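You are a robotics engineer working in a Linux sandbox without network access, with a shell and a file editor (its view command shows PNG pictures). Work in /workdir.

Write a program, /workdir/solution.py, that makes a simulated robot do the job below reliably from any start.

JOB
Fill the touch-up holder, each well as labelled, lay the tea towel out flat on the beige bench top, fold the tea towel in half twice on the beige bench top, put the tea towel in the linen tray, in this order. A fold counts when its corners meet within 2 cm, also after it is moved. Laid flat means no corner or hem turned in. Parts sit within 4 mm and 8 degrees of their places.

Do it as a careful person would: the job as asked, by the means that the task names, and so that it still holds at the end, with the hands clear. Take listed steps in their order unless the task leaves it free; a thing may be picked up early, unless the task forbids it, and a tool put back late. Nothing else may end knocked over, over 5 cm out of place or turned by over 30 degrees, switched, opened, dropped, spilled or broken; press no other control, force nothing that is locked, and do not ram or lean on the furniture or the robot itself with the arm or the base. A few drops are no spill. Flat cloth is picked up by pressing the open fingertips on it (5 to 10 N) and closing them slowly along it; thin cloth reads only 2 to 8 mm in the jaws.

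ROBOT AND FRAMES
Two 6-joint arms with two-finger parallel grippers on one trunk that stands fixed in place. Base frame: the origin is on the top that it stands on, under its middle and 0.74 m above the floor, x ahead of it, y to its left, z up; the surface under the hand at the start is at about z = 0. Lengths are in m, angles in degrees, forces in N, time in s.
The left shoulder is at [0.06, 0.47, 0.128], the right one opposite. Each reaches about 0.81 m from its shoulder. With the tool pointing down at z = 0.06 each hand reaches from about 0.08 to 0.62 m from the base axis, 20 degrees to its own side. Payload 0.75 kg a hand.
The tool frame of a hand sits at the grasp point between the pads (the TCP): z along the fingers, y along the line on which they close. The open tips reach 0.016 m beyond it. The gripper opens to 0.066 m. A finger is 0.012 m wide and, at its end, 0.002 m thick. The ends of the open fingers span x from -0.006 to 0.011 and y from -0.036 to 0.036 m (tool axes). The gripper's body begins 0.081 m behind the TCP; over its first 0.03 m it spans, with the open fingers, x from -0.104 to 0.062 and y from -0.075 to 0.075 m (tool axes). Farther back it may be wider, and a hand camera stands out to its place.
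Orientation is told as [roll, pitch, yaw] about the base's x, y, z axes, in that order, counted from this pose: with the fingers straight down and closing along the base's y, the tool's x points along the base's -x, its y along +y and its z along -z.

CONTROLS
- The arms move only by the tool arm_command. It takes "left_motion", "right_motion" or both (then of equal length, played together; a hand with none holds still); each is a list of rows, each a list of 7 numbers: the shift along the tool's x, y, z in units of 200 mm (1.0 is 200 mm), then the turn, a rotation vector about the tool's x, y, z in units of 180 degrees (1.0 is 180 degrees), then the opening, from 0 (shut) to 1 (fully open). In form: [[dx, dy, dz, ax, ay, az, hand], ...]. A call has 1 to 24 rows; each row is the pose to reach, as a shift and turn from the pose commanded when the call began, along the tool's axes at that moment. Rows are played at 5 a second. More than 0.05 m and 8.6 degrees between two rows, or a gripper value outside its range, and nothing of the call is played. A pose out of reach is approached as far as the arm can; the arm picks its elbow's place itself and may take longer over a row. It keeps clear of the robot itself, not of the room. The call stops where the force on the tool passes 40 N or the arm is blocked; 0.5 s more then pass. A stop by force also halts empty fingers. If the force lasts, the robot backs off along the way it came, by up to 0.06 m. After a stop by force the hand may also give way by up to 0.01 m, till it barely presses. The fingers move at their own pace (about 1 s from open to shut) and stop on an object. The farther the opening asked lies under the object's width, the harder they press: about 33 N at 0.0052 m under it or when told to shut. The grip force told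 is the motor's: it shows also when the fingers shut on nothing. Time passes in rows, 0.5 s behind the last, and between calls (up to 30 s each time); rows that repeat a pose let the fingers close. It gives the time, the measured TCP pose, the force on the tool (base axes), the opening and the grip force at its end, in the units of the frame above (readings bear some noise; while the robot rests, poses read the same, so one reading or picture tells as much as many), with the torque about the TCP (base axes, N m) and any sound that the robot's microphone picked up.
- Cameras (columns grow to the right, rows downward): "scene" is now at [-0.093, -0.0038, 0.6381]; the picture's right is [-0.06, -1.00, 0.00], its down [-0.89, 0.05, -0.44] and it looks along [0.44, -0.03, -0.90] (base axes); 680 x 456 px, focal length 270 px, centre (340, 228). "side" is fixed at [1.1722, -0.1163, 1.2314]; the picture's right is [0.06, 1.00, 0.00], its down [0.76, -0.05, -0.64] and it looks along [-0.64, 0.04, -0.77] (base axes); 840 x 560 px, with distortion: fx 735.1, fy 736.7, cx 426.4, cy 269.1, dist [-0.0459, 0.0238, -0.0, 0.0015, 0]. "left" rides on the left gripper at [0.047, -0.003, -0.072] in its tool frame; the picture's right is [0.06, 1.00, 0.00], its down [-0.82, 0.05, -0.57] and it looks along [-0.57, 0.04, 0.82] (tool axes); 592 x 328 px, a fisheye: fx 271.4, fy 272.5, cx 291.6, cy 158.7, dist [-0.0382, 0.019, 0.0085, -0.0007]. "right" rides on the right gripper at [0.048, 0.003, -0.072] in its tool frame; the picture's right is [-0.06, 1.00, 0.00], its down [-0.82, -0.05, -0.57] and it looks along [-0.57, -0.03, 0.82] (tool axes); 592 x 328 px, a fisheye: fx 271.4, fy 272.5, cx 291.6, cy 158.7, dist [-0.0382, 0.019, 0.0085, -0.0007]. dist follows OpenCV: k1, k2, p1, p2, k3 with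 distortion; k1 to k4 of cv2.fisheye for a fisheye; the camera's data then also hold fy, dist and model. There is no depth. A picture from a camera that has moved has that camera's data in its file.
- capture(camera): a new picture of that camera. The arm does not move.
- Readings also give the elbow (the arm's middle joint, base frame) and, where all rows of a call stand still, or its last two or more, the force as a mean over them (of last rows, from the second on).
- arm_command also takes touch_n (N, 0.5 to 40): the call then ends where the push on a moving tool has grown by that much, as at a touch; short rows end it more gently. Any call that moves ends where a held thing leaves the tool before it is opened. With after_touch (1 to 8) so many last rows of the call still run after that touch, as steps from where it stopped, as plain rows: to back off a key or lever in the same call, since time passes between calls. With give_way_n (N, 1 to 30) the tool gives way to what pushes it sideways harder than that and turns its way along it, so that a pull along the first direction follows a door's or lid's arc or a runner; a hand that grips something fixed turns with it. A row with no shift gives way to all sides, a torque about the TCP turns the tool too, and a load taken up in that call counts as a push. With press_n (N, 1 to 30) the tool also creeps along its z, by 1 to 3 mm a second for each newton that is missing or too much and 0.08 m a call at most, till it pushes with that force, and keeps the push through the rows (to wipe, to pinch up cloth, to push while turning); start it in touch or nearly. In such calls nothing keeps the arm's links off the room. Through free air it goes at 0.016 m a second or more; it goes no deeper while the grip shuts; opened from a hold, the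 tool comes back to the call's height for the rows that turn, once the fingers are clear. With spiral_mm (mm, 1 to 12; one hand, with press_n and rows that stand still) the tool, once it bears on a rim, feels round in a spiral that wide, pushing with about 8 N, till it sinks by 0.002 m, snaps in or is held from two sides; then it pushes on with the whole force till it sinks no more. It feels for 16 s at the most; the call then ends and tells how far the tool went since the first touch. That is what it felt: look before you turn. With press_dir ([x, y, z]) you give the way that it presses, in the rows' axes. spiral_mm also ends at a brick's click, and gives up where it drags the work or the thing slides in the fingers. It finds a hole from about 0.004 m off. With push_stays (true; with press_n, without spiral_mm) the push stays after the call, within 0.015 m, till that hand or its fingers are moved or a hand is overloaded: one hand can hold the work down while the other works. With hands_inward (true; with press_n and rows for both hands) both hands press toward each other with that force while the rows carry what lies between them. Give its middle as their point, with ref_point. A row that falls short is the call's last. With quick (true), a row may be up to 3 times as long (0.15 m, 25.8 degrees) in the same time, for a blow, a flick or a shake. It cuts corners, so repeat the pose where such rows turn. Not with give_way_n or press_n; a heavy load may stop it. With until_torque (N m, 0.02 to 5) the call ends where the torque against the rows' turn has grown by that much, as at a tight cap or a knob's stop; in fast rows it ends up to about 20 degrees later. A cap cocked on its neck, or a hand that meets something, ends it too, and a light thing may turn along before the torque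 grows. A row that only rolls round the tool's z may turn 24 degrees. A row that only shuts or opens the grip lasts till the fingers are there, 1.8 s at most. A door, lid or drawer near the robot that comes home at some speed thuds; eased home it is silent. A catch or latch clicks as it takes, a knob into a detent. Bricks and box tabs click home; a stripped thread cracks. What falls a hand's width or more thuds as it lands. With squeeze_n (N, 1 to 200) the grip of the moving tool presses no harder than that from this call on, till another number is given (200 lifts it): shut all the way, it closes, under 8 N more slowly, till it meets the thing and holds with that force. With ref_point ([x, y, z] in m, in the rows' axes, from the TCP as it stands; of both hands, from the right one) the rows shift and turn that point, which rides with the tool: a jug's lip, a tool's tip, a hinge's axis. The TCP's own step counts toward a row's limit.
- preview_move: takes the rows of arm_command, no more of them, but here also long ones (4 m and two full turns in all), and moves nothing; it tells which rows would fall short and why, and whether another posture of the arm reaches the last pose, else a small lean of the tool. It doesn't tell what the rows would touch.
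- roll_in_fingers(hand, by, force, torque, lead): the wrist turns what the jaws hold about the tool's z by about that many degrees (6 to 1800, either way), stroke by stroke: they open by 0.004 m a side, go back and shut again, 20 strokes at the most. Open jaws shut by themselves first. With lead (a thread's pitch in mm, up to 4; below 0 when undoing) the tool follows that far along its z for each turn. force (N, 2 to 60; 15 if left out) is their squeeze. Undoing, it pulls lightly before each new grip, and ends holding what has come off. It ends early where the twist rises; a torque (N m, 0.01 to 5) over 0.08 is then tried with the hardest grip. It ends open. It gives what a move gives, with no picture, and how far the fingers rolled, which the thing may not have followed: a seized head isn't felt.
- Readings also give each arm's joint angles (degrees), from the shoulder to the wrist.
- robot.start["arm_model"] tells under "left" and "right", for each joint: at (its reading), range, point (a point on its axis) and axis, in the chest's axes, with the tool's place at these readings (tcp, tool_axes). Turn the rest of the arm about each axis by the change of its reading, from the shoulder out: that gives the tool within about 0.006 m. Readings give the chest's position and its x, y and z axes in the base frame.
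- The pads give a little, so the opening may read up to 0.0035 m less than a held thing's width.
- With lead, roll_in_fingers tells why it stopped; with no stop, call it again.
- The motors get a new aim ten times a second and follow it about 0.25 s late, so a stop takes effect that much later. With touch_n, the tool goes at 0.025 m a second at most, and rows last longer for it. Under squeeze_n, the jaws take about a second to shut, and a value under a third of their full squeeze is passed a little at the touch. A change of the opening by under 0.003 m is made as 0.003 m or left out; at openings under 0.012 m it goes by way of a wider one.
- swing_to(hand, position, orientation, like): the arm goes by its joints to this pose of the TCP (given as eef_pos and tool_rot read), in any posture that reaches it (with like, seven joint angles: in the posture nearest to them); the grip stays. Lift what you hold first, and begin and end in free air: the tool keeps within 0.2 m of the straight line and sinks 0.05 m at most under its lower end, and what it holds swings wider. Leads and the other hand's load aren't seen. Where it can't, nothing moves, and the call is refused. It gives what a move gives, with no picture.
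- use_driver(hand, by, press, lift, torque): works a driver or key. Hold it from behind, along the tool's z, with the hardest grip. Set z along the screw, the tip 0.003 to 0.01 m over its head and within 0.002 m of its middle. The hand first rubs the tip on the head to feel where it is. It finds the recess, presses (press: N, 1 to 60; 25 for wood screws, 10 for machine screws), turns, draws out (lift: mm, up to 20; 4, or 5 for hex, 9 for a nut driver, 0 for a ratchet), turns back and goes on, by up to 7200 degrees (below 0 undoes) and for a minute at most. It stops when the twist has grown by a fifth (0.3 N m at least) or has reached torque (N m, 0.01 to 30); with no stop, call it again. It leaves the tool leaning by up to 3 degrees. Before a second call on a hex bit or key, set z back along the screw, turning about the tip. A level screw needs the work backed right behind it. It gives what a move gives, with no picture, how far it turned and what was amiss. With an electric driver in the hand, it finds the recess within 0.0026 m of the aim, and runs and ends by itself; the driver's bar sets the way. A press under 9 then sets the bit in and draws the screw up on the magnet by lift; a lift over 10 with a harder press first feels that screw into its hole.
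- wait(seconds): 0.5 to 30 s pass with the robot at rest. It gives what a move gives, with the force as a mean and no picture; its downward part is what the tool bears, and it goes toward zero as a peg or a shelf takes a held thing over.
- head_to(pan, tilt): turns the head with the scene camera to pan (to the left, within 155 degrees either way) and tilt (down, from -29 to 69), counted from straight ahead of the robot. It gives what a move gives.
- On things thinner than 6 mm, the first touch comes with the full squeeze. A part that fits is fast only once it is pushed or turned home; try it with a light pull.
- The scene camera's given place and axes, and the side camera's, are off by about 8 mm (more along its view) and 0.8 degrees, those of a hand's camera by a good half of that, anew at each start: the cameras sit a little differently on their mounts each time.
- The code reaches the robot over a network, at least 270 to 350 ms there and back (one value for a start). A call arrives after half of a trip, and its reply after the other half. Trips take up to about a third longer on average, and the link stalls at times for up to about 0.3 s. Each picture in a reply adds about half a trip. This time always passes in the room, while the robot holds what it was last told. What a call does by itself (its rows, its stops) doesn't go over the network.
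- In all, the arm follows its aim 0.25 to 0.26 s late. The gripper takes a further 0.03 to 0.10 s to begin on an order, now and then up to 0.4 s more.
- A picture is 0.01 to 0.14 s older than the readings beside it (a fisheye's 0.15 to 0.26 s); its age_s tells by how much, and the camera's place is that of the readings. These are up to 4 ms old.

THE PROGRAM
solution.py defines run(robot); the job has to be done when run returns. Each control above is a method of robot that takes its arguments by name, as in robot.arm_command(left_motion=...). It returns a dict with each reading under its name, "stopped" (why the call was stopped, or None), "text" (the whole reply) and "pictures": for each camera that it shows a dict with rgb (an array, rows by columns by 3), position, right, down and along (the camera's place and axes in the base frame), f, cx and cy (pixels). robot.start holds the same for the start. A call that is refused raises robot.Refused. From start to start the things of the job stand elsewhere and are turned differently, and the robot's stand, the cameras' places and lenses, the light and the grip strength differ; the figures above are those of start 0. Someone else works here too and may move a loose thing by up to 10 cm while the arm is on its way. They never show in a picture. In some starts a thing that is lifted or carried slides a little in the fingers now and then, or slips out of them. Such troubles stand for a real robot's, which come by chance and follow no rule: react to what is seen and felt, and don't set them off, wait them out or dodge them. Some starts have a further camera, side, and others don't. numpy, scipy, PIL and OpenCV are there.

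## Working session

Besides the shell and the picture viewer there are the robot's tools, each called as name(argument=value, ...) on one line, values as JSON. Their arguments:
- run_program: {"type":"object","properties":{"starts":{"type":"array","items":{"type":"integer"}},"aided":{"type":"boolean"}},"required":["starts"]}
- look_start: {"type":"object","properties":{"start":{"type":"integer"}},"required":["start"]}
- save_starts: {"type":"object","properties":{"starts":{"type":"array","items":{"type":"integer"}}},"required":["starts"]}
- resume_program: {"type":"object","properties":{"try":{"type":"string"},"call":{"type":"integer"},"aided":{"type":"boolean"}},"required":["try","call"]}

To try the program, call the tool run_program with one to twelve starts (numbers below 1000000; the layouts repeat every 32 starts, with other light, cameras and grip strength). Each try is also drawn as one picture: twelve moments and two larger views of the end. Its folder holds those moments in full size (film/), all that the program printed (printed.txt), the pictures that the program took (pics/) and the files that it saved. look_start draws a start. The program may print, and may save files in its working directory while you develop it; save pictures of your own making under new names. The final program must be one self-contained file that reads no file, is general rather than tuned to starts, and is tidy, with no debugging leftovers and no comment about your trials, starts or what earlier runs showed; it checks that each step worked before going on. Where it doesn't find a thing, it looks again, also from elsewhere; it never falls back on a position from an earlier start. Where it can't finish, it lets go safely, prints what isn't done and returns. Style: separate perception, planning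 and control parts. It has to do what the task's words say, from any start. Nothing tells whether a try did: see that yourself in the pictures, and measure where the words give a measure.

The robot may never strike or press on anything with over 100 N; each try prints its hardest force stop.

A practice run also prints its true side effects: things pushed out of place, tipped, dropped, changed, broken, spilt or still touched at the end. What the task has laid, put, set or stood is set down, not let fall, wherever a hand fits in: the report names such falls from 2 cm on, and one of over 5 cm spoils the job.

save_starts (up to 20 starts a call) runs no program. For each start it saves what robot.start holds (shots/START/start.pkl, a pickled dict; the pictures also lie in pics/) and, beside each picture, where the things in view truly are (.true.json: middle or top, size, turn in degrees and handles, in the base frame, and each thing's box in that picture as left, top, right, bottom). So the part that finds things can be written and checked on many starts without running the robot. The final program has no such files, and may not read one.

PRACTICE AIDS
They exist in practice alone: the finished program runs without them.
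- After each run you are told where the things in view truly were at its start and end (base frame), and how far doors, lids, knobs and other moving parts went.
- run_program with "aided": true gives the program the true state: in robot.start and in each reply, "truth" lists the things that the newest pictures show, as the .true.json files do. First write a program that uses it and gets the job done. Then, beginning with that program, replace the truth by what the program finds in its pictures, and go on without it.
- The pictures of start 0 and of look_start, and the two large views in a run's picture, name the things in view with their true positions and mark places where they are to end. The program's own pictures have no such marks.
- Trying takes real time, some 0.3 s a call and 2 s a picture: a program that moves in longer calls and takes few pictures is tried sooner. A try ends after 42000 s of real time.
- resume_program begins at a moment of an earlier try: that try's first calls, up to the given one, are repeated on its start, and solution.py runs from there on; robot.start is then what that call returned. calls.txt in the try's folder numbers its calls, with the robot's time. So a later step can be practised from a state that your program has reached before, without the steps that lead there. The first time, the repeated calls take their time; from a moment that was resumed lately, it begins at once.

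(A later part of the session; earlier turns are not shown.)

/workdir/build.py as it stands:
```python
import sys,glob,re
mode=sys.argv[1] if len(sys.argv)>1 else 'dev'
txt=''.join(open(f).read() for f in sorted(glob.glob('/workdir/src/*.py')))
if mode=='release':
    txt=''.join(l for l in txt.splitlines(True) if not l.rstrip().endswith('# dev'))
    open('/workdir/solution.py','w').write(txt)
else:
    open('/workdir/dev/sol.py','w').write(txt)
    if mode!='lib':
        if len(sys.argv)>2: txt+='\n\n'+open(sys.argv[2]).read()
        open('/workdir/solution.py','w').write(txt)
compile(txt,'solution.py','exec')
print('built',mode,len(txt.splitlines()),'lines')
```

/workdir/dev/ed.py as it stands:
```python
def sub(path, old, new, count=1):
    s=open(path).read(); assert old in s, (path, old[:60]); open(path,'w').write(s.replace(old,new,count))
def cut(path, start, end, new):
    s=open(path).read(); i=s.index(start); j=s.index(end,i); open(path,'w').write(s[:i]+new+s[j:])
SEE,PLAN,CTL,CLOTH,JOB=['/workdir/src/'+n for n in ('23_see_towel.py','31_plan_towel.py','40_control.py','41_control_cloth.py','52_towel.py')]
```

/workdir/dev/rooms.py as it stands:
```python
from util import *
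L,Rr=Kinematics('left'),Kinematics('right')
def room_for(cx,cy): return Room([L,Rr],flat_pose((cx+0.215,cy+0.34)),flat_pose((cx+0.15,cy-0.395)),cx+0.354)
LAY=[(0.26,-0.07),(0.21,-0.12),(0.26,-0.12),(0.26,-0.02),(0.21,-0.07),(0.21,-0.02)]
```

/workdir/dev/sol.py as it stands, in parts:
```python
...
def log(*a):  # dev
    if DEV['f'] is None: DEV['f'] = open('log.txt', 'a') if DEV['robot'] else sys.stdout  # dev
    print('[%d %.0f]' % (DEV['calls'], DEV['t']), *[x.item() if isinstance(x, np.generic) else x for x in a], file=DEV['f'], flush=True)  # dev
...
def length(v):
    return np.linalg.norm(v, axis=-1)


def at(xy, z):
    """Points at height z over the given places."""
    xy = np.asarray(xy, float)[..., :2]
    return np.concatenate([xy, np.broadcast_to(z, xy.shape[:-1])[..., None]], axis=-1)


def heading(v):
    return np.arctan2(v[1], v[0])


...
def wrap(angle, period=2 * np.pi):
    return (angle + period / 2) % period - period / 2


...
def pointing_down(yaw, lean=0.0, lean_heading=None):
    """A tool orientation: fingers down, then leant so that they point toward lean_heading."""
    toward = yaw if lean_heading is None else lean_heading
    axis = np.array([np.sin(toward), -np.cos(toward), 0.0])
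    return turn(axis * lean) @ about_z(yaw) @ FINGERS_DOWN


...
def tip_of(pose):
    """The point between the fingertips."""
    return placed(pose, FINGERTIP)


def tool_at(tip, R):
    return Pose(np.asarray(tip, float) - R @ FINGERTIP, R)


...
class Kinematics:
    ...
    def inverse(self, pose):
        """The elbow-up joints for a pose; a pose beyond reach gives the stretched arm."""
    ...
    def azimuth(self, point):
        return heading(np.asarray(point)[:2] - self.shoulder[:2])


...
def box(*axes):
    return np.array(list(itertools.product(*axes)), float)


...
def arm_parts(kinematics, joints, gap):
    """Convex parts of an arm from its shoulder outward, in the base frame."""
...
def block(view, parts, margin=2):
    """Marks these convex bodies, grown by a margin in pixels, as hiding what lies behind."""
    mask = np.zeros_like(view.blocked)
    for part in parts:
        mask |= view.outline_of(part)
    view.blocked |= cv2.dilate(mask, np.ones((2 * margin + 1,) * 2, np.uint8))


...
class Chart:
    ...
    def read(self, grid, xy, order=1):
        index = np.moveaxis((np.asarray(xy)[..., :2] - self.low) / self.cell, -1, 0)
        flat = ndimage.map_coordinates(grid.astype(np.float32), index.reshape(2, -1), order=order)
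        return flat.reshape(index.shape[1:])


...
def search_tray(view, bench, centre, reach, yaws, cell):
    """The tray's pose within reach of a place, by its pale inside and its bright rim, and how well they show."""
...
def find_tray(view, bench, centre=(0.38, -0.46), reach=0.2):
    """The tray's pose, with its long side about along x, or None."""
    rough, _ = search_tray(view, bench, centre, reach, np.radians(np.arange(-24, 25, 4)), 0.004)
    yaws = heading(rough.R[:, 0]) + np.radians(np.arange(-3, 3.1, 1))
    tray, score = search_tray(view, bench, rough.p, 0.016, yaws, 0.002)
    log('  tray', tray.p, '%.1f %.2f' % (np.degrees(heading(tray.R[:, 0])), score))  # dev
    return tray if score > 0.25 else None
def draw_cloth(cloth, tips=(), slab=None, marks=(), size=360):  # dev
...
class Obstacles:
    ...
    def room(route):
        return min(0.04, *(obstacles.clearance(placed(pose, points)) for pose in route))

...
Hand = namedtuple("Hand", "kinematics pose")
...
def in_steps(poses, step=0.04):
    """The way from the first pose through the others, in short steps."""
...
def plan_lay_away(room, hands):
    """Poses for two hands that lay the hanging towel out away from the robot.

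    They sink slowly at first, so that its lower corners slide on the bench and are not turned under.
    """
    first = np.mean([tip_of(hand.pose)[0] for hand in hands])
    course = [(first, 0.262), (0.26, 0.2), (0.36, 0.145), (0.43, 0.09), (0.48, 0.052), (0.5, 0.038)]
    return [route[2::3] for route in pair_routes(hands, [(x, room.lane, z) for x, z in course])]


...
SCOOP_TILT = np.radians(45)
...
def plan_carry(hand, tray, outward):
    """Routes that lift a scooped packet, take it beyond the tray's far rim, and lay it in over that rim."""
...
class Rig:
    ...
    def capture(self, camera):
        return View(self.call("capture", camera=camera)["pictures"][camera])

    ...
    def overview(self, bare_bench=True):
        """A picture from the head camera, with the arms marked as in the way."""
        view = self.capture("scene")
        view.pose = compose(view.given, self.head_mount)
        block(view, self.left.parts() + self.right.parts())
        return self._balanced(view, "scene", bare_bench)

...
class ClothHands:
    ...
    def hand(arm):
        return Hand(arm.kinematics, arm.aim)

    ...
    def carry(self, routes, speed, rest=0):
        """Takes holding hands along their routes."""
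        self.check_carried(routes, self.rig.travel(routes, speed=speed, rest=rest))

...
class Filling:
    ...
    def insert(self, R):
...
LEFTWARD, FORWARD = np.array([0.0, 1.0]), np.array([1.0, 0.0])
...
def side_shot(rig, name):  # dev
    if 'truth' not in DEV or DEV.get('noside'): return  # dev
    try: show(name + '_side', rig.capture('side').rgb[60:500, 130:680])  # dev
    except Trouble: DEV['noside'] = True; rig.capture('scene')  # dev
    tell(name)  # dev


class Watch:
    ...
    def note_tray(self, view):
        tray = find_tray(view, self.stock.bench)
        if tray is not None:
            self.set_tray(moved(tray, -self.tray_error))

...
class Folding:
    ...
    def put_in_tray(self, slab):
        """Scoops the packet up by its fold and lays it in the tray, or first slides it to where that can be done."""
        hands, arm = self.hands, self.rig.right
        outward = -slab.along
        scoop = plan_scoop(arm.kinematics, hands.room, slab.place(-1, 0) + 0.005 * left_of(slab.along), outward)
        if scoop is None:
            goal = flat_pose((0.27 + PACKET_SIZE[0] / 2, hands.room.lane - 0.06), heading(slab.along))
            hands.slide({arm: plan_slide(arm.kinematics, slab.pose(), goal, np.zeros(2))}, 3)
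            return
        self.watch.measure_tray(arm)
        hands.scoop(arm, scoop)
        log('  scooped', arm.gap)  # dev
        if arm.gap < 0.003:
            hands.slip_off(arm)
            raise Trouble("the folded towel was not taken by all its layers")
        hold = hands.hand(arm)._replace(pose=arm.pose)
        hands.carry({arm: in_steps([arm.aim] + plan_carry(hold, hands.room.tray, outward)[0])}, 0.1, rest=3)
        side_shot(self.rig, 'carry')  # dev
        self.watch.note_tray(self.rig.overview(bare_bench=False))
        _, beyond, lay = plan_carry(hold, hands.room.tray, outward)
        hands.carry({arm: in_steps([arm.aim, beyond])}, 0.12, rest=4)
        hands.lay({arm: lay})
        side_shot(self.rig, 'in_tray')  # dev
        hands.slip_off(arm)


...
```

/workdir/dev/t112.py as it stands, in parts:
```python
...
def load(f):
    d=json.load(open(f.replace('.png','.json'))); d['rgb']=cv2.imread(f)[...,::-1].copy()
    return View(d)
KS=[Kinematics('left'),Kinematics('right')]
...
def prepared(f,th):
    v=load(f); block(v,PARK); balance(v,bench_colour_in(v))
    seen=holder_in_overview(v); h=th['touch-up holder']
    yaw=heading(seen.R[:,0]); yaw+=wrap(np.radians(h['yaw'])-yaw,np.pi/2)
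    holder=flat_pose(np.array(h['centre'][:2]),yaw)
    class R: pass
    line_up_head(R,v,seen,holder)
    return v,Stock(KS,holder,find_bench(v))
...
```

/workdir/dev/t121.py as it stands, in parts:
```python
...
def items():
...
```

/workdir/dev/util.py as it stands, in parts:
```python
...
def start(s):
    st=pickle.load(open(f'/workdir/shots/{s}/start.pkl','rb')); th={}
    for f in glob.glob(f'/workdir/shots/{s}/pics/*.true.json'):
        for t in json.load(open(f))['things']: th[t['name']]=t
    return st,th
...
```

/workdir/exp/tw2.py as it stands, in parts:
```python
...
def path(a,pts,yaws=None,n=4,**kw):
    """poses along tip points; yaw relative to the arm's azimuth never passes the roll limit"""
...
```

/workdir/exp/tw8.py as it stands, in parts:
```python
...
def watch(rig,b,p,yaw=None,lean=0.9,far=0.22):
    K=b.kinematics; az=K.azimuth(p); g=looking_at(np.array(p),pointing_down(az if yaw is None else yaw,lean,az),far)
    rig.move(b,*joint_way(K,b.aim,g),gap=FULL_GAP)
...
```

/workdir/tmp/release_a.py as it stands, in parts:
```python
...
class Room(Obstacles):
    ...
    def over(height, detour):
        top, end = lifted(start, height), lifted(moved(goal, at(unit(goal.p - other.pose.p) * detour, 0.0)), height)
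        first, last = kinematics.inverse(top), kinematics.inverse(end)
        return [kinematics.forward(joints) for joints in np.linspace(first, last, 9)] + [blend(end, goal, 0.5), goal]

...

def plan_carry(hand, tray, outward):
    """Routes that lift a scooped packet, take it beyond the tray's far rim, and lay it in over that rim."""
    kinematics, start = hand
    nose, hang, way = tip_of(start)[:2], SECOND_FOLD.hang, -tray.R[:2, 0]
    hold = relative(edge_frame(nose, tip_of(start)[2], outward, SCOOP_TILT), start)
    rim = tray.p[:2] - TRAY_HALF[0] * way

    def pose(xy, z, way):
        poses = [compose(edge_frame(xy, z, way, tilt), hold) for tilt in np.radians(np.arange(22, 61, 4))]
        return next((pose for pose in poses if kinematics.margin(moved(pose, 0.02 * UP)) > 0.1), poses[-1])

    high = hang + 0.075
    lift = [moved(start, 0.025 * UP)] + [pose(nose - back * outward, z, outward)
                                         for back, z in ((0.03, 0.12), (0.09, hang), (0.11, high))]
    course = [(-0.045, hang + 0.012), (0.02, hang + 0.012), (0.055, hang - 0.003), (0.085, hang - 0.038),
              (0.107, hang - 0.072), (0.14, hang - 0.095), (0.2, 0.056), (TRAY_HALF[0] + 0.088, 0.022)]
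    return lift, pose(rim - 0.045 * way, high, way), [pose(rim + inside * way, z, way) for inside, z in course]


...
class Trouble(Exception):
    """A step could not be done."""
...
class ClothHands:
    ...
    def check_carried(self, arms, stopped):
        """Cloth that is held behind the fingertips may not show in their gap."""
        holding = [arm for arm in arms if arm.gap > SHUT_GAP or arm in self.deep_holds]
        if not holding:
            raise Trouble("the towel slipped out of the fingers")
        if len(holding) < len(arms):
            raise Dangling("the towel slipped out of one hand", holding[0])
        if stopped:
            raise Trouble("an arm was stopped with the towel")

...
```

```bash
cd /workdir && cat > /tmp/e.py <<'EOF'
import sys; sys.path.insert(0,'/workdir/dev')
from ed import *
sub(SEE,'return tray if score > 0.25 else None','return tray if score > 0.4 else None')
cut(JOB,'        hands.carry({arm: in_steps([arm.aim] + plan_carry','        hands.lay({arm: lay})','''        lift, beyond, _ = plan_carry(hold, hands.room.tray, outward)
        hands.carry({arm: in_steps([arm.aim] + lift)}, 0.1, rest=3)
        hands.carry({arm: in_steps([arm.aim, beyond])}, 0.12, rest=3)
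        side_shot(self.rig, 'carry')  # dev
        self.watch.note_tray(self.rig.overview(bare_bench=False))
        _, beyond, lay = plan_carry(hold, hands.room.tray, outward)
        hands.carry({arm: in_steps([arm.aim, beyond])}, 0.06, rest=1)
''')
EOF
python3 /tmp/e.py && python3 build.py lib && cat > dev/t122.py <<'EOF'
from t112 import *
K=KS[1]; out=[]; ims=[]
for s,f in pickle.load(open('/workdir/tmp/first_scenes.pkl','rb')).items():
    th=start(s%32)[1]; v,st=prepared(f,th); t0=find_tray(v,st.bench)
    outward=-FORWARD; nose=np.array([0.36,-0.03])
    yaw = min((heading(outward) + side * np.pi / 2 for side in (-1, 1)), key=lambda yaw: abs(wrap(yaw - K.azimuth(nose))))
    pose=plan_carry(Hand(K,tool_at(at(nose,0.002),pointing_down(yaw, SCOOP_TILT, 0.0))),t0,outward)[1]
    v.blocked[:]=0; block(v,arm_parts(K,K.inverse(pose),0.005))
    block(v,[tip_of(pose)+box((-0.02,0.02),(-0.08,0.08),(0,-0.2))])
    rough,_=search_tray(v,st.bench,(0.38,-0.46),0.2,np.radians(np.arange(-24,25,4)),0.004)
    t,sc=search_tray(v,st.bench,rough.p,0.016,heading(rough.R[:,0])+np.radians(np.arange(-3,3.1,1)),0.002)
    out.append((sc,length(t.p-t0.p),length(t0.p[:2]-th['tray']['top'][:2]),st.bench[0]-th['beige bench top']['top'][0]-0.34,st.bench[0]))
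print(np.percentile(out,[0,5,50,95,100],axis=0).T.round(3))
EOF
cd dev && python3 t122.py; cd ..; python3 - <<'EOF'
import glob,re,numpy as np,json,ast
# far corners after a far lay
for f in sorted(glob.glob('/workdir/runs/*/log.txt')):
    run=f.split('/')[-2]
    if run[:3]<'097': continue
    s=int(run.split('start')[1])%32
    T={t['name']:t for g in glob.glob(f'/workdir/shots/{s}/pics/*.true.json') for t in json.load(open(g))['things']}
    edge=T['beige bench top']['top'][0]+0.34
    L=open(f).read().split('\n'); flag=False; o=[]
    for i,l in enumerate(L):
        if 'RELEASE' in l:
            lay=[x for x in L[i-4:i] if ' lay ' in x]
            flag=bool(lay) and float(re.search(r'lay \[\s*([\d.]+)',lay[-1]).group(1))>400
        if flag and 'STEP folds' in l and 'TRUE' in l:
            c=np.array(ast.literal_eval(re.search(r'TRUE (\[\[.*\]\])',l).group(1))); flag=False
            o.append(np.sort(c[:,0]).tolist())
    if o: print(run,round(edge,3),o)
EOF
```

```text
built lib 3357 lines
[[0.528 0.582 0.761 0.845 0.878]
 [0.    0.    0.    0.002 0.002]
 [0.001 0.001 0.005 0.021 0.031]
 [0.008 0.01  0.012 0.016 0.016]
 [0.56  0.56  0.612 0.616 0.616]]
098_start61 0.6 [[248, 348, 521, 541]]
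098_start62 0.6 [[248, 401, 493, 537], [251, 262, 503, 549]]
098_start64 0.6 [[252, 390, 527, 540], [266, 269, 557, 557]]
098_start65 0.6 [[252, 404, 501, 539], [265, 286, 507, 536], [252, 302, 520, 534], [262, 316, 521, 542]]
098_start66 0.6 [[254, 416, 498, 538], [273, 381, 536, 566]]
098_start67 0.55 [[240, 264, 513, 534], [247, 280, 535, 550], [251, 282, 518, 552]]
098_start68 0.55 [[263, 488, 509, 537], [251, 356, 540, 544]]
098_start69 0.6 [[252, 454, 518, 541], [249, 269, 538, 552]]
098_start70 0.55 [[248, 370, 493, 512], [245, 256, 532, 536]]
098_start71 0.6 [[260, 424, 517, 551], [241, 270, 527, 556]]
101_start81 0.6 [[270, 348, 526, 562], [248, 277, 533, 563], [265, 344, 533, 557], [263, 268, 529, 555], [258, 270, 534, 553]]
101_start82 0.55 [[255, 507, 546, 562], [253, 539, 547, 563], [174, 182, 236, 319], [263, 291, 540, 546]]
101_start83 0.55 [[280, 418, 506, 536], [244, 255, 484, 543], [250, 323, 522, 538], [243, 260, 530, 542]]
101_start84 0.6 [[259, 354, 510, 550], [216, 263, 443, 546], [244, 282, 533, 552], [242, 275, 528, 547], [244, 278, 530, 548]]
101_start85 0.6 [[254, 348, 514, 541], [259, 265, 546, 549]]
101_start86 0.6 [[245, 348, 526, 536], [248, 259, 532, 544]]
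101_start87 0.6 [[254, 340, 516, 546], [247, 253, 536, 540], [156, 174, 378, 407]]
101_start88 0.6 [[249, 311, 503, 539], [257, 263, 525, 548], [273, 302, 532, 557], [258, 299, 521, 556], [250, 301, 534, 556]]
101_start89 0.6 [[272, 345, 482, 563], [268, 298, 531, 552], [261, 284, 541, 568]]
101_start90 0.6 [[259, 343, 509, 550], [256, 265, 534, 551], [259, 260, 516, 547]]
101_start91 0.6 [[239, 353, 519, 529], [248, 259, 535, 542]]
101_start92 0.55 [[259, 352, 480, 548], [246, 259, 466, 544], [238, 265, 526, 551]]
```

```bash
cd /workdir && cat > /tmp/e.py <<'EOF'
import sys; sys.path.insert(0,'/workdir/dev')
from ed import *
sub(PLAN,'''    """Poses for two hands that lay the hanging towel out away from the robot.
''','''    """Poses for two hands that lay the hanging towel out away from the robot, and short of the bench's far edge.
''')
sub(PLAN,'''    first = np.mean([tip_of(hand.pose)[0] for hand in hands])
    course = [(first, 0.262), (0.26, 0.2), (0.36, 0.145), (0.43, 0.09), (0.48, 0.052), (0.5, 0.038)]
''','''    first, end = np.mean([tip_of(hand.pose)[0] for hand in hands]), min(0.5, room.far_edge - 0.082)
    course = zip([first, *end * np.array([0.52, 0.72, 0.86, 0.96, 1.0])], [0.262, 0.2, 0.145, 0.09, 0.052, 0.038])
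''')
EOF
python3 /tmp/e.py && python3 build.py lib; grep -B5 "TROUBLE an arm was stopped with" runs/08[2-9]*/log.txt runs/09*/log.txt runs/10*/log.txt | cut -c1-260 | head -60; ls runs/102_start100/pics | grep -E '^(2[6-9][0-9])_.*png' | tr '\n' ' '; sed -n 250,290p runs/102_start100/calls.txt | tr '\n' ';'; echo;  ls runs/102_start102/pics | grep -E '^(2[7-9][0-9]|3[0-3][0-9])_.*png' | tr '\n' ' '; sed -n 262,322p runs/102_start102/calls.txt | tr '\n' ';'
```

```text
built lib 3357 lines
261_right.png 272_left.png 274_left.png 277_left.png 298_scene.png 250 432.8 s arm_command;251 433.9 s swing_to;252 438.2 s arm_command;253 440.6 s arm_command;254 442.2 s arm_command;255 443.5 s arm_command;256 445.4 s arm_command;257 446.7 s arm_command;258 450.2 s arm_command;259 450.6 s capture;260 454.7 s arm_command;261 455.0 s capture;262 457.2 s arm_command;263 458.4 s arm_command;264 460.6 s arm_command;265 466.7 s arm_command;266 468.2 s arm_command;267 469.4 s swing_to;268 474.3 s arm_command;269 478.9 s arm_command;270 483.9 s wait;271 484.2 s capture;272 487.1 s arm_command;273 487.4 s capture;274 489.6 s arm_command;275 490.0 s capture;276 491.9 s arm_command;277 492.2 s capture;278 494.3 s arm_command;279 494.6 s capture;280 496.6 s arm_command;281 498.5 s arm_command;282 500.2 s arm_command;283 501.3 s arm_command;284 503.3 s arm_command;285 504.6 s arm_command;286 507.8 s arm_command;287 510.3 s arm_command;288 512.2 s arm_command;289 515.9 s arm_command;290 518.8 s arm_command;
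271_left.png 274_scene.png 276_right.png 287_left.png 289_left.png 292_left.png 306_right.png 308_right.png 310_right.png 331_scene.png 333_left.png 262 470.9 s arm_command;263 474.2 s arm_command;264 479.1 s wait;265 479.5 s capture;266 481.8 s arm_command;267 482.2 s capture;268 484.3 s arm_command;269 484.7 s capture;270 486.5 s arm_command;271 488.3 s arm_command;272 490.0 s arm_command;273 491.3 s arm_command;274 493.8 s arm_command;275 495.1 s arm_command;276 499.0 s arm_command;277 502.6 s arm_command;278 503.7 s swing_to;279 504.8 s swing_to;280 510.5 s arm_command;281 512.8 s arm_command;282 514.5 s arm_command;283 515.8 s arm_command;284 517.5 s arm_command;285 518.7 s arm_command;286 522.4 s arm_command;287 526.4 s arm_command;288 526.7 s capture;289 531.3 s arm_command;290 531.7 s capture;291 533.6 s arm_command;292 534.9 s arm_command;293 537.0 s arm_command;294 540.3 s arm_command;295 547.1 s arm_command;296 548.6 s arm_command;297 549.7 s swing_to;298 551.9 s arm_command;299 552.2 s capture;300 554.5 s arm_command;301 555.9 s arm_command;302 557.9 s arm_command;303 564.4 s arm_command;304 565.9 s arm_command;305 567.9 s arm_command;306 569.4 s arm_command;307 571.4 s arm_command;308 572.9 s arm_command;309 574.0 s swing_to;310 578.7 s arm_command;311 583.6 s arm_command;312 588.5 s wait;313 588.8 s capture;314 591.3 s arm_command;315 591.7 s capture;316 593.8 s arm_command;317 594.1 s capture;318 596.0 s arm_command;319 597.9 s arm_command;320 599.6 s arm_command;321 601.0 s arm_command;322 602.9 s arm_command;
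```

```bash
cd /workdir && sed -n 222,259p runs/102_start100/calls.txt | tr '\n' ';'; cp solution.py tmp/keep_solution.py; cat > solution.py <<'EOF'
def run(robot):
    print(robot.start["text"])
    print("STOPPED:", robot.start["stopped"])
    robot.capture(camera="scene")
    try:
        robot.capture(camera="side")
    except robot.Refused:
        pass
EOF
```

```text
222 365.0 s swing_to;223 365.3 s capture;224 369.7 s arm_command;225 370.1 s capture;226 371.9 s arm_command;227 373.3 s arm_command;228 375.4 s arm_command;229 385.9 s arm_command;230 387.4 s arm_command;231 388.5 s swing_to;232 393.2 s arm_command;233 398.0 s arm_command;234 402.9 s wait;235 403.2 s capture;236 405.7 s arm_command;237 406.1 s capture;238 408.2 s arm_command;239 408.5 s capture;240 410.1 s arm_command;241 412.2 s arm_command;242 413.9 s arm_command;243 415.2 s arm_command;244 417.5 s arm_command;245 418.9 s arm_command;246 422.2 s arm_command;247 424.8 s arm_command;248 426.8 s arm_command;249 429.0 s arm_command;250 432.8 s arm_command;251 433.9 s swing_to;252 438.2 s arm_command;253 440.6 s arm_command;254 442.2 s arm_command;255 443.5 s arm_command;256 445.4 s arm_command;257 446.7 s arm_command;258 450.2 s arm_command;259 450.6 s capture;
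```

resume_program(try="102_start100", call=249, aided=true)

```text
start 100: the program ran to its end; ended at 430 s after 2 calls; force stops 0; side effects: none; picture: runs/104_start100/film.png
truly, at the start (base frame, m): cleaner bottle middle [0.008, 0.17, 0.053], turned 158.0 degrees; swab tube middle [0.282, 0.316, 0.043], turned -105.0 degrees; cavity paint pot middle [0.232, 0.186, 0.03], turned 63.0 degrees; primer pot middle [0.127, 0.177, 0.03], turned 26.0 degrees; thinner bottle middle [0.001, 0.243, 0.04], turned -125.0 degrees; polish jar middle [0.157, 0.246, 0.028], turned -24.0 degrees; grease pot middle [0.183, 0.332, 0.028], turned 124.0 degrees; brush tube middle [0.287, 0.401, 0.043], turned -156.0 degrees; sanding paste pot middle [0.252, 0.121, 0.028], turned 142.0 degrees; tea towel middle [0.357, -0.031, 0.021], its own corners [[0.348, -0.075, 0.001], [0.274, -0.137, 0.011], [0.374, 0.029, 0.001], [0.479, -0.057, 0.004]], 25% lying open; beige bench top top [0.21, -0.02, 0.0], turned 90.0 degrees; tray top [0.36, -0.415, 0.004], turned 90.0 degrees; touch-up holder middle [0.425, 0.32, 0.016], turned 90.0 degrees
truly, at the end (base frame, m): cleaner bottle middle [0.359, 0.259, 0.059], turned -146.0 degrees; swab tube middle [0.358, 0.321, 0.049], turned -97.0 degrees; cavity paint pot middle [0.359, 0.38, 0.036], turned 105.0 degrees; primer pot middle [0.419, 0.26, 0.036], turned 73.0 degrees; thinner bottle middle [0.42, 0.319, 0.046], turned -62.0 degrees; polish jar middle [0.419, 0.38, 0.034], turned 30.0 degrees; grease pot middle [0.479, 0.26, 0.034], turned 147.0 degrees; brush tube middle [0.482, 0.32, 0.049], turned -159.0 degrees; sanding paste pot middle [0.479, 0.38, 0.034], turned -169.0 degrees; tea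 towel middle [0.34, 0.132, 0.018], its own corners [[0.301, 0.191, 0.001], [0.247, 0.029, 0.001], [0.386, 0.137, 0.007], [0.463, 0.131, 0.001]], 25% lying open; beige bench top top [0.21, -0.02, 0.0], turned 90.0 degrees; tray top [0.36, -0.415, 0.004], turned 90.0 degrees; linen tray middle [0.36, -0.415, 0.015], turned 90.0 degrees
t: 429.0
left_eef_pos: [0.3378, 0.1045, 0.4227]
left_tool_rot: [14.8, -25.4, -83.9]
left_contact_force: [-3.1, 4.1, -6.8]
left_ft_torque: [-0.05, -0.07, 0.04]
left_finger_gap: 0.0
left_grip_force: 0.0
left_joint angles: [52.9, 14.5, 0.0, 35.3, -0.4, 101.1, -27.8]
left_elbow: [0.14, 0.364, 0.404]
right_eef_pos: [0.3456, -0.268, 0.3968]
right_tool_rot: [-0.9, -31.9, 90.6]
right_contact_force: [2.5, 1.0, 4.4]
right_ft_torque: [-0.05, 0.13, 0.1]
right_finger_gap: 0.0659
right_grip_force: 0.0
right_joint angles: [18.8, -5.4, 0.0, 68.8, 30.6, 102.7, -61.0]
right_elbow: [0.09, -0.46, 0.4319]
left joints allow a turn about the tool's z of: [140.0, -200.0]
chest position: [0.0001, -0.0001, 0.1279]
chest axes: [[1.0, 0.0, 0.0], [0.0, 1.0, 0.0], [0.0, 0.0, 1.0]]
head pan, tilt: [0.0, 62.0]
stopped in row 4 (left hand): the held thing left the tool; the commanded pose is now the measured one
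STOPPED: stopped in row 4 (left hand): the held thing left the tool; the commanded pose is now the measured one
```

resume_program(try="102_start102", call=277, aided=true)

```text
start 102: the program ran to its end; ended at 504 s after 2 calls; force stops 0; side effects: tk towel is still touched; picture: runs/105_start102/film.png
truly, at the start (base frame, m): cleaner bottle middle [0.166, 0.2, 0.053], turned 84.0 degrees; swab tube middle [0.026, 0.322, 0.043], turned -158.0 degrees; cavity paint pot middle [0.213, 0.382, 0.03], turned 27.0 degrees; primer pot middle [0.274, 0.161, 0.03], turned 171.0 degrees; thinner bottle middle [0.231, 0.075, 0.04], turned -110.0 degrees; polish jar middle [0.317, 0.379, 0.028], turned 93.0 degrees; grease pot middle [0.114, 0.053, 0.028], turned 139.0 degrees; brush tube middle [0.086, 0.175, 0.043], turned 164.0 degrees; sanding paste pot middle [0.102, -0.012, 0.028], turned -157.0 degrees; tea towel middle [0.348, -0.089, 0.021], its own corners [[0.335, -0.161, 0.001], [0.218, -0.16, 0.018], [0.372, -0.018, 0.001], [0.457, -0.139, 0.005]], 25% lying open; beige bench top top [0.21, -0.12, 0.0], turned 90.0 degrees; tray top [0.36, -0.515, 0.004], turned 90.0 degrees; touch-up holder middle [0.425, 0.22, 0.016], turned 90.0 degrees; linen tray middle [0.36, -0.515, 0.015], turned 90.0 degrees
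truly, at the end (base frame, m): cleaner bottle middle [0.358, 0.162, 0.059], turned 107.0 degrees; swab tube middle [0.358, 0.22, 0.049], turned -95.0 degrees; cavity paint pot middle [0.357, 0.28, 0.036], turned 24.0 degrees; primer pot middle [0.419, 0.161, 0.036], turned -174.0 degrees; thinner bottle middle [0.419, 0.222, 0.046], turned -88.0 degrees; polish jar middle [0.418, 0.28, 0.034], turned 80.0 degrees; grease pot middle [0.48, 0.162, 0.034], turned -176.0 degrees; brush tube middle [0.479, 0.22, 0.049], turned -152.0 degrees; sanding paste pot middle [0.48, 0.279, 0.034], turned -132.0 degrees; tea towel middle [0.588, 0.012, 0.118], its own corners [[0.654, 0.052, -0.031], [0.597, -0.105, -0.107], [0.645, 0.017, 0.14], [0.605, 0.059, 0.306]], 11% lying open; beige bench top top [0.21, -0.12, 0.0], turned 90.0 degrees; tray top [0.36, -0.515, 0.004], turned 90.0 degrees; touch-up holder middle [0.425, 0.22, 0.016], turned 90.0 degrees
t: 502.6
left_eef_pos: [0.5918, 0.047, 0.3323]
left_tool_rot: [55.6, -27.1, -108.9]
left_contact_force: [-8.1, 6.9, -4.8]
left_mean force: [-4.81, 3.89, -3.03]
left_ft_torque: [-0.03, -0.12, 0.0]
left_finger_gap: 0.0026
left_grip_force: 8.0
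left_joint angles: [39.3, 35.5, 0.0, 36.0, -3.6, 48.8, -54.3]
left_elbow: [0.2319, 0.329, 0.3379]
right_eef_pos: [0.5945, -0.321, 0.3363]
right_tool_rot: [-30.0, -8.3, 89.1]
right_contact_force: [1.1, -0.1, 0.9]
right_mean force: [-3.67, -0.8, -2.14]
right_ft_torque: [-0.02, 0.04, -0.02]
right_finger_gap: 0.0
right_grip_force: 24.4
right_joint angles: [16.1, 25.8, 0.0, 37.4, -1.6, 85.8, -71.1]
right_elbow: [0.237, -0.4191, 0.3718]
left joints allow a turn about the tool's z of: [120.0, -230.0]
right joints allow a turn about the tool's z of: [240.0, -100.0]
chest position: [0.0, -0.0, 0.128]
chest axes: [[1.0, 0.0, 0.0], [0.0, 1.0, 0.0], [0.0, 0.0, 1.0]]
head pan, tilt: [0.1, 61.9]
stopped in row 12 (right hand): the held thing left the tool; the commanded pose is now the measured one
STOPPED: stopped in row 12 (right hand): the held thing left the tool; the commanded pose is now the measured one
```

```bash
cd /workdir && cp tmp/release_a.py solution.py && cat > /tmp/e.py <<'EOF'
import sys; sys.path.insert(0,'/workdir/dev')
from ed import *
cut(JOB,'        lift, beyond, _ = plan_carry','        side_shot(self.rig, \'in_tray\')','''        plan = plan_carry(hold, hands.room.tray, outward)
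        hands.carry({arm: in_steps([arm.aim] + plan.lift)}, 0.1, rest=3)
        hands.carry({arm: in_steps([arm.aim, plan.over])}, 0.12, rest=1)
        side_shot(self.rig, 'carry')  # dev
        self.watch.note_tray(self.rig.overview(bare_bench=False))
        plan = plan_carry(hold, hands.room.tray, outward)
        hands.carry({arm: in_steps([arm.aim, plan.beyond])}, 0.08, rest=4)
        hands.lay({arm: plan.lay})
''')
sub(PLAN,'''def plan_carry(hand, tray, outward):
    """Routes that lift a scooped packet, take it beyond the tray's far rim, and lay it in over that rim."""''','''Carry = namedtuple("Carry", "lift over beyond lay")


def plan_carry(hand, tray, outward):
    """Poses that lift a scooped packet, take it over the tray and beyond its far rim, and lay it in over that rim."""''')
sub(PLAN,'''    return lift, pose(rim - 0.045 * way, high, way), [pose(rim + inside * way, z, way) for inside, z in course]''','''    return Carry(lift, pose(tray.p[:2] - 0.03 * way, high, way), pose(rim - 0.045 * way, high, way),
                 [pose(rim + inside * way, z, way) for inside, z in course])''')
sub(CLOTH,'''raise Trouble("an arm was stopped with the towel")''','''raise Trouble("the towel slipped out" if "left the tool" in stopped else "an arm was stopped on its way")''')
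EOF
python3 /tmp/e.py && python3 build.py lib && cd dev && python3 - <<'EOF'
s=open('t122.py').read()
s=s.replace("pose=plan_carry(Hand(K,tool_at(at(nose,0.002),pointing_down(yaw, SCOOP_TILT, 0.0))),t0,outward)[1]","P=plan_carry(Hand(K,tool_at(at(nose,0.002),pointing_down(yaw, SCOOP_TILT, 0.0))),t0,outward); pose=P.over; route=in_steps([P.lift[-1],P.over,P.beyond]); Q=np.array([K.inverse(p) for p in route])")
s=s.replace("st.bench[0]-th['beige bench top']['top'][0]-0.34,st.bench[0]","min(map(K.margin,route)),np.abs(np.diff(Q,axis=0)).max(),np.degrees(np.arccos(-P.lift[-1].R[2,2])),np.degrees(np.arccos(-P.over.R[2,2])),np.degrees(np.arccos(-P.beyond.R[2,2]))")
open('t122.py','w').write(s)
EOF
python3 t122.py; cat fake.py | head -60
```

```text
built lib 3361 lines
[[ 0.499  0.516  0.614  0.656  0.676]
 [ 0.     0.     0.     0.014  0.018]
 [ 0.001  0.001  0.005  0.021  0.031]
 [ 0.34   0.35   0.387  0.57   0.579]
 [ 0.173  0.177  0.23   0.241  0.243]
 [50.    50.    50.    50.    50.   ]
 [22.    22.    22.    22.    22.   ]
 [22.    22.    22.    22.    22.   ]]
from rooms import *
import sol
class Fake:
    class Refused(Exception): pass
    def __init__(s,poses):
        s.k=dict(left=L,right=Rr); s.p=dict(zip(s.k,poses)); s.g=dict(left=0.002,right=0.002); s.start=s.reply(); s.n=0
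    def reply(s):
        r=dict(stopped=None)
        for a,k in s.k.items():
            p=s.p[a]; r.update({a+'_eef_pos':p.p,a+'_tool_rot':Rotation.from_matrix(p.R@FINGERS_DOWN).as_euler('xyz',degrees=True),a+'_joint angles':k.to_readings(k.inverse(p)),a+'_finger_gap':s.g[a],a+'_contact_force':[0,0,8],a+'_ft_torque':[0,0,0]})
        return r
    def arm_command(s,**kw):
        json.dumps(kw)
        for a in s.k:
            rows=kw.get(a+'_motion')
            if rows:
                b=q=s.p[a]
                for r in rows:
                    n=compose(b,Pose(np.array(r[:3])*0.2,turn(np.array(r[3:6])*np.pi))); assert length(n.p-q.p)<0.05 and length(turn_between(q.R,n.R))<np.radians(8.6); q=n
                s.p[a]=q; s.g[a]=max(0.002,r[6]*FULL_GAP); print(a,len(rows),tip_of(q).round(3),q.R[:,2].round(2),round(s.g[a],3))
        return s.reply()
    def swing_to(s,**kw): json.dumps(kw); return s.reply()
if __name__=='__main__':
    room=room_for(0.21,-0.12)
    ps=[reaching(k,np.array([0.492,room.lane+side*0.181,0.038]),pointing_down(side*np.pi/4-side*np.pi/2)) for k,side in ((L,1),(Rr,-1))]
    rig=Rig(Fake(ps)); DEV['robot']=None; h=ClothHands(rig); h.room=room
    h.spill_corners({arm: plan_release(room, Hand(arm.kinematics, arm.pose), unit(FORWARD + side * LEFTWARD)) for arm, side in zip(rig.arms, (1, -1))})
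    h.park(*rig.arms)
```

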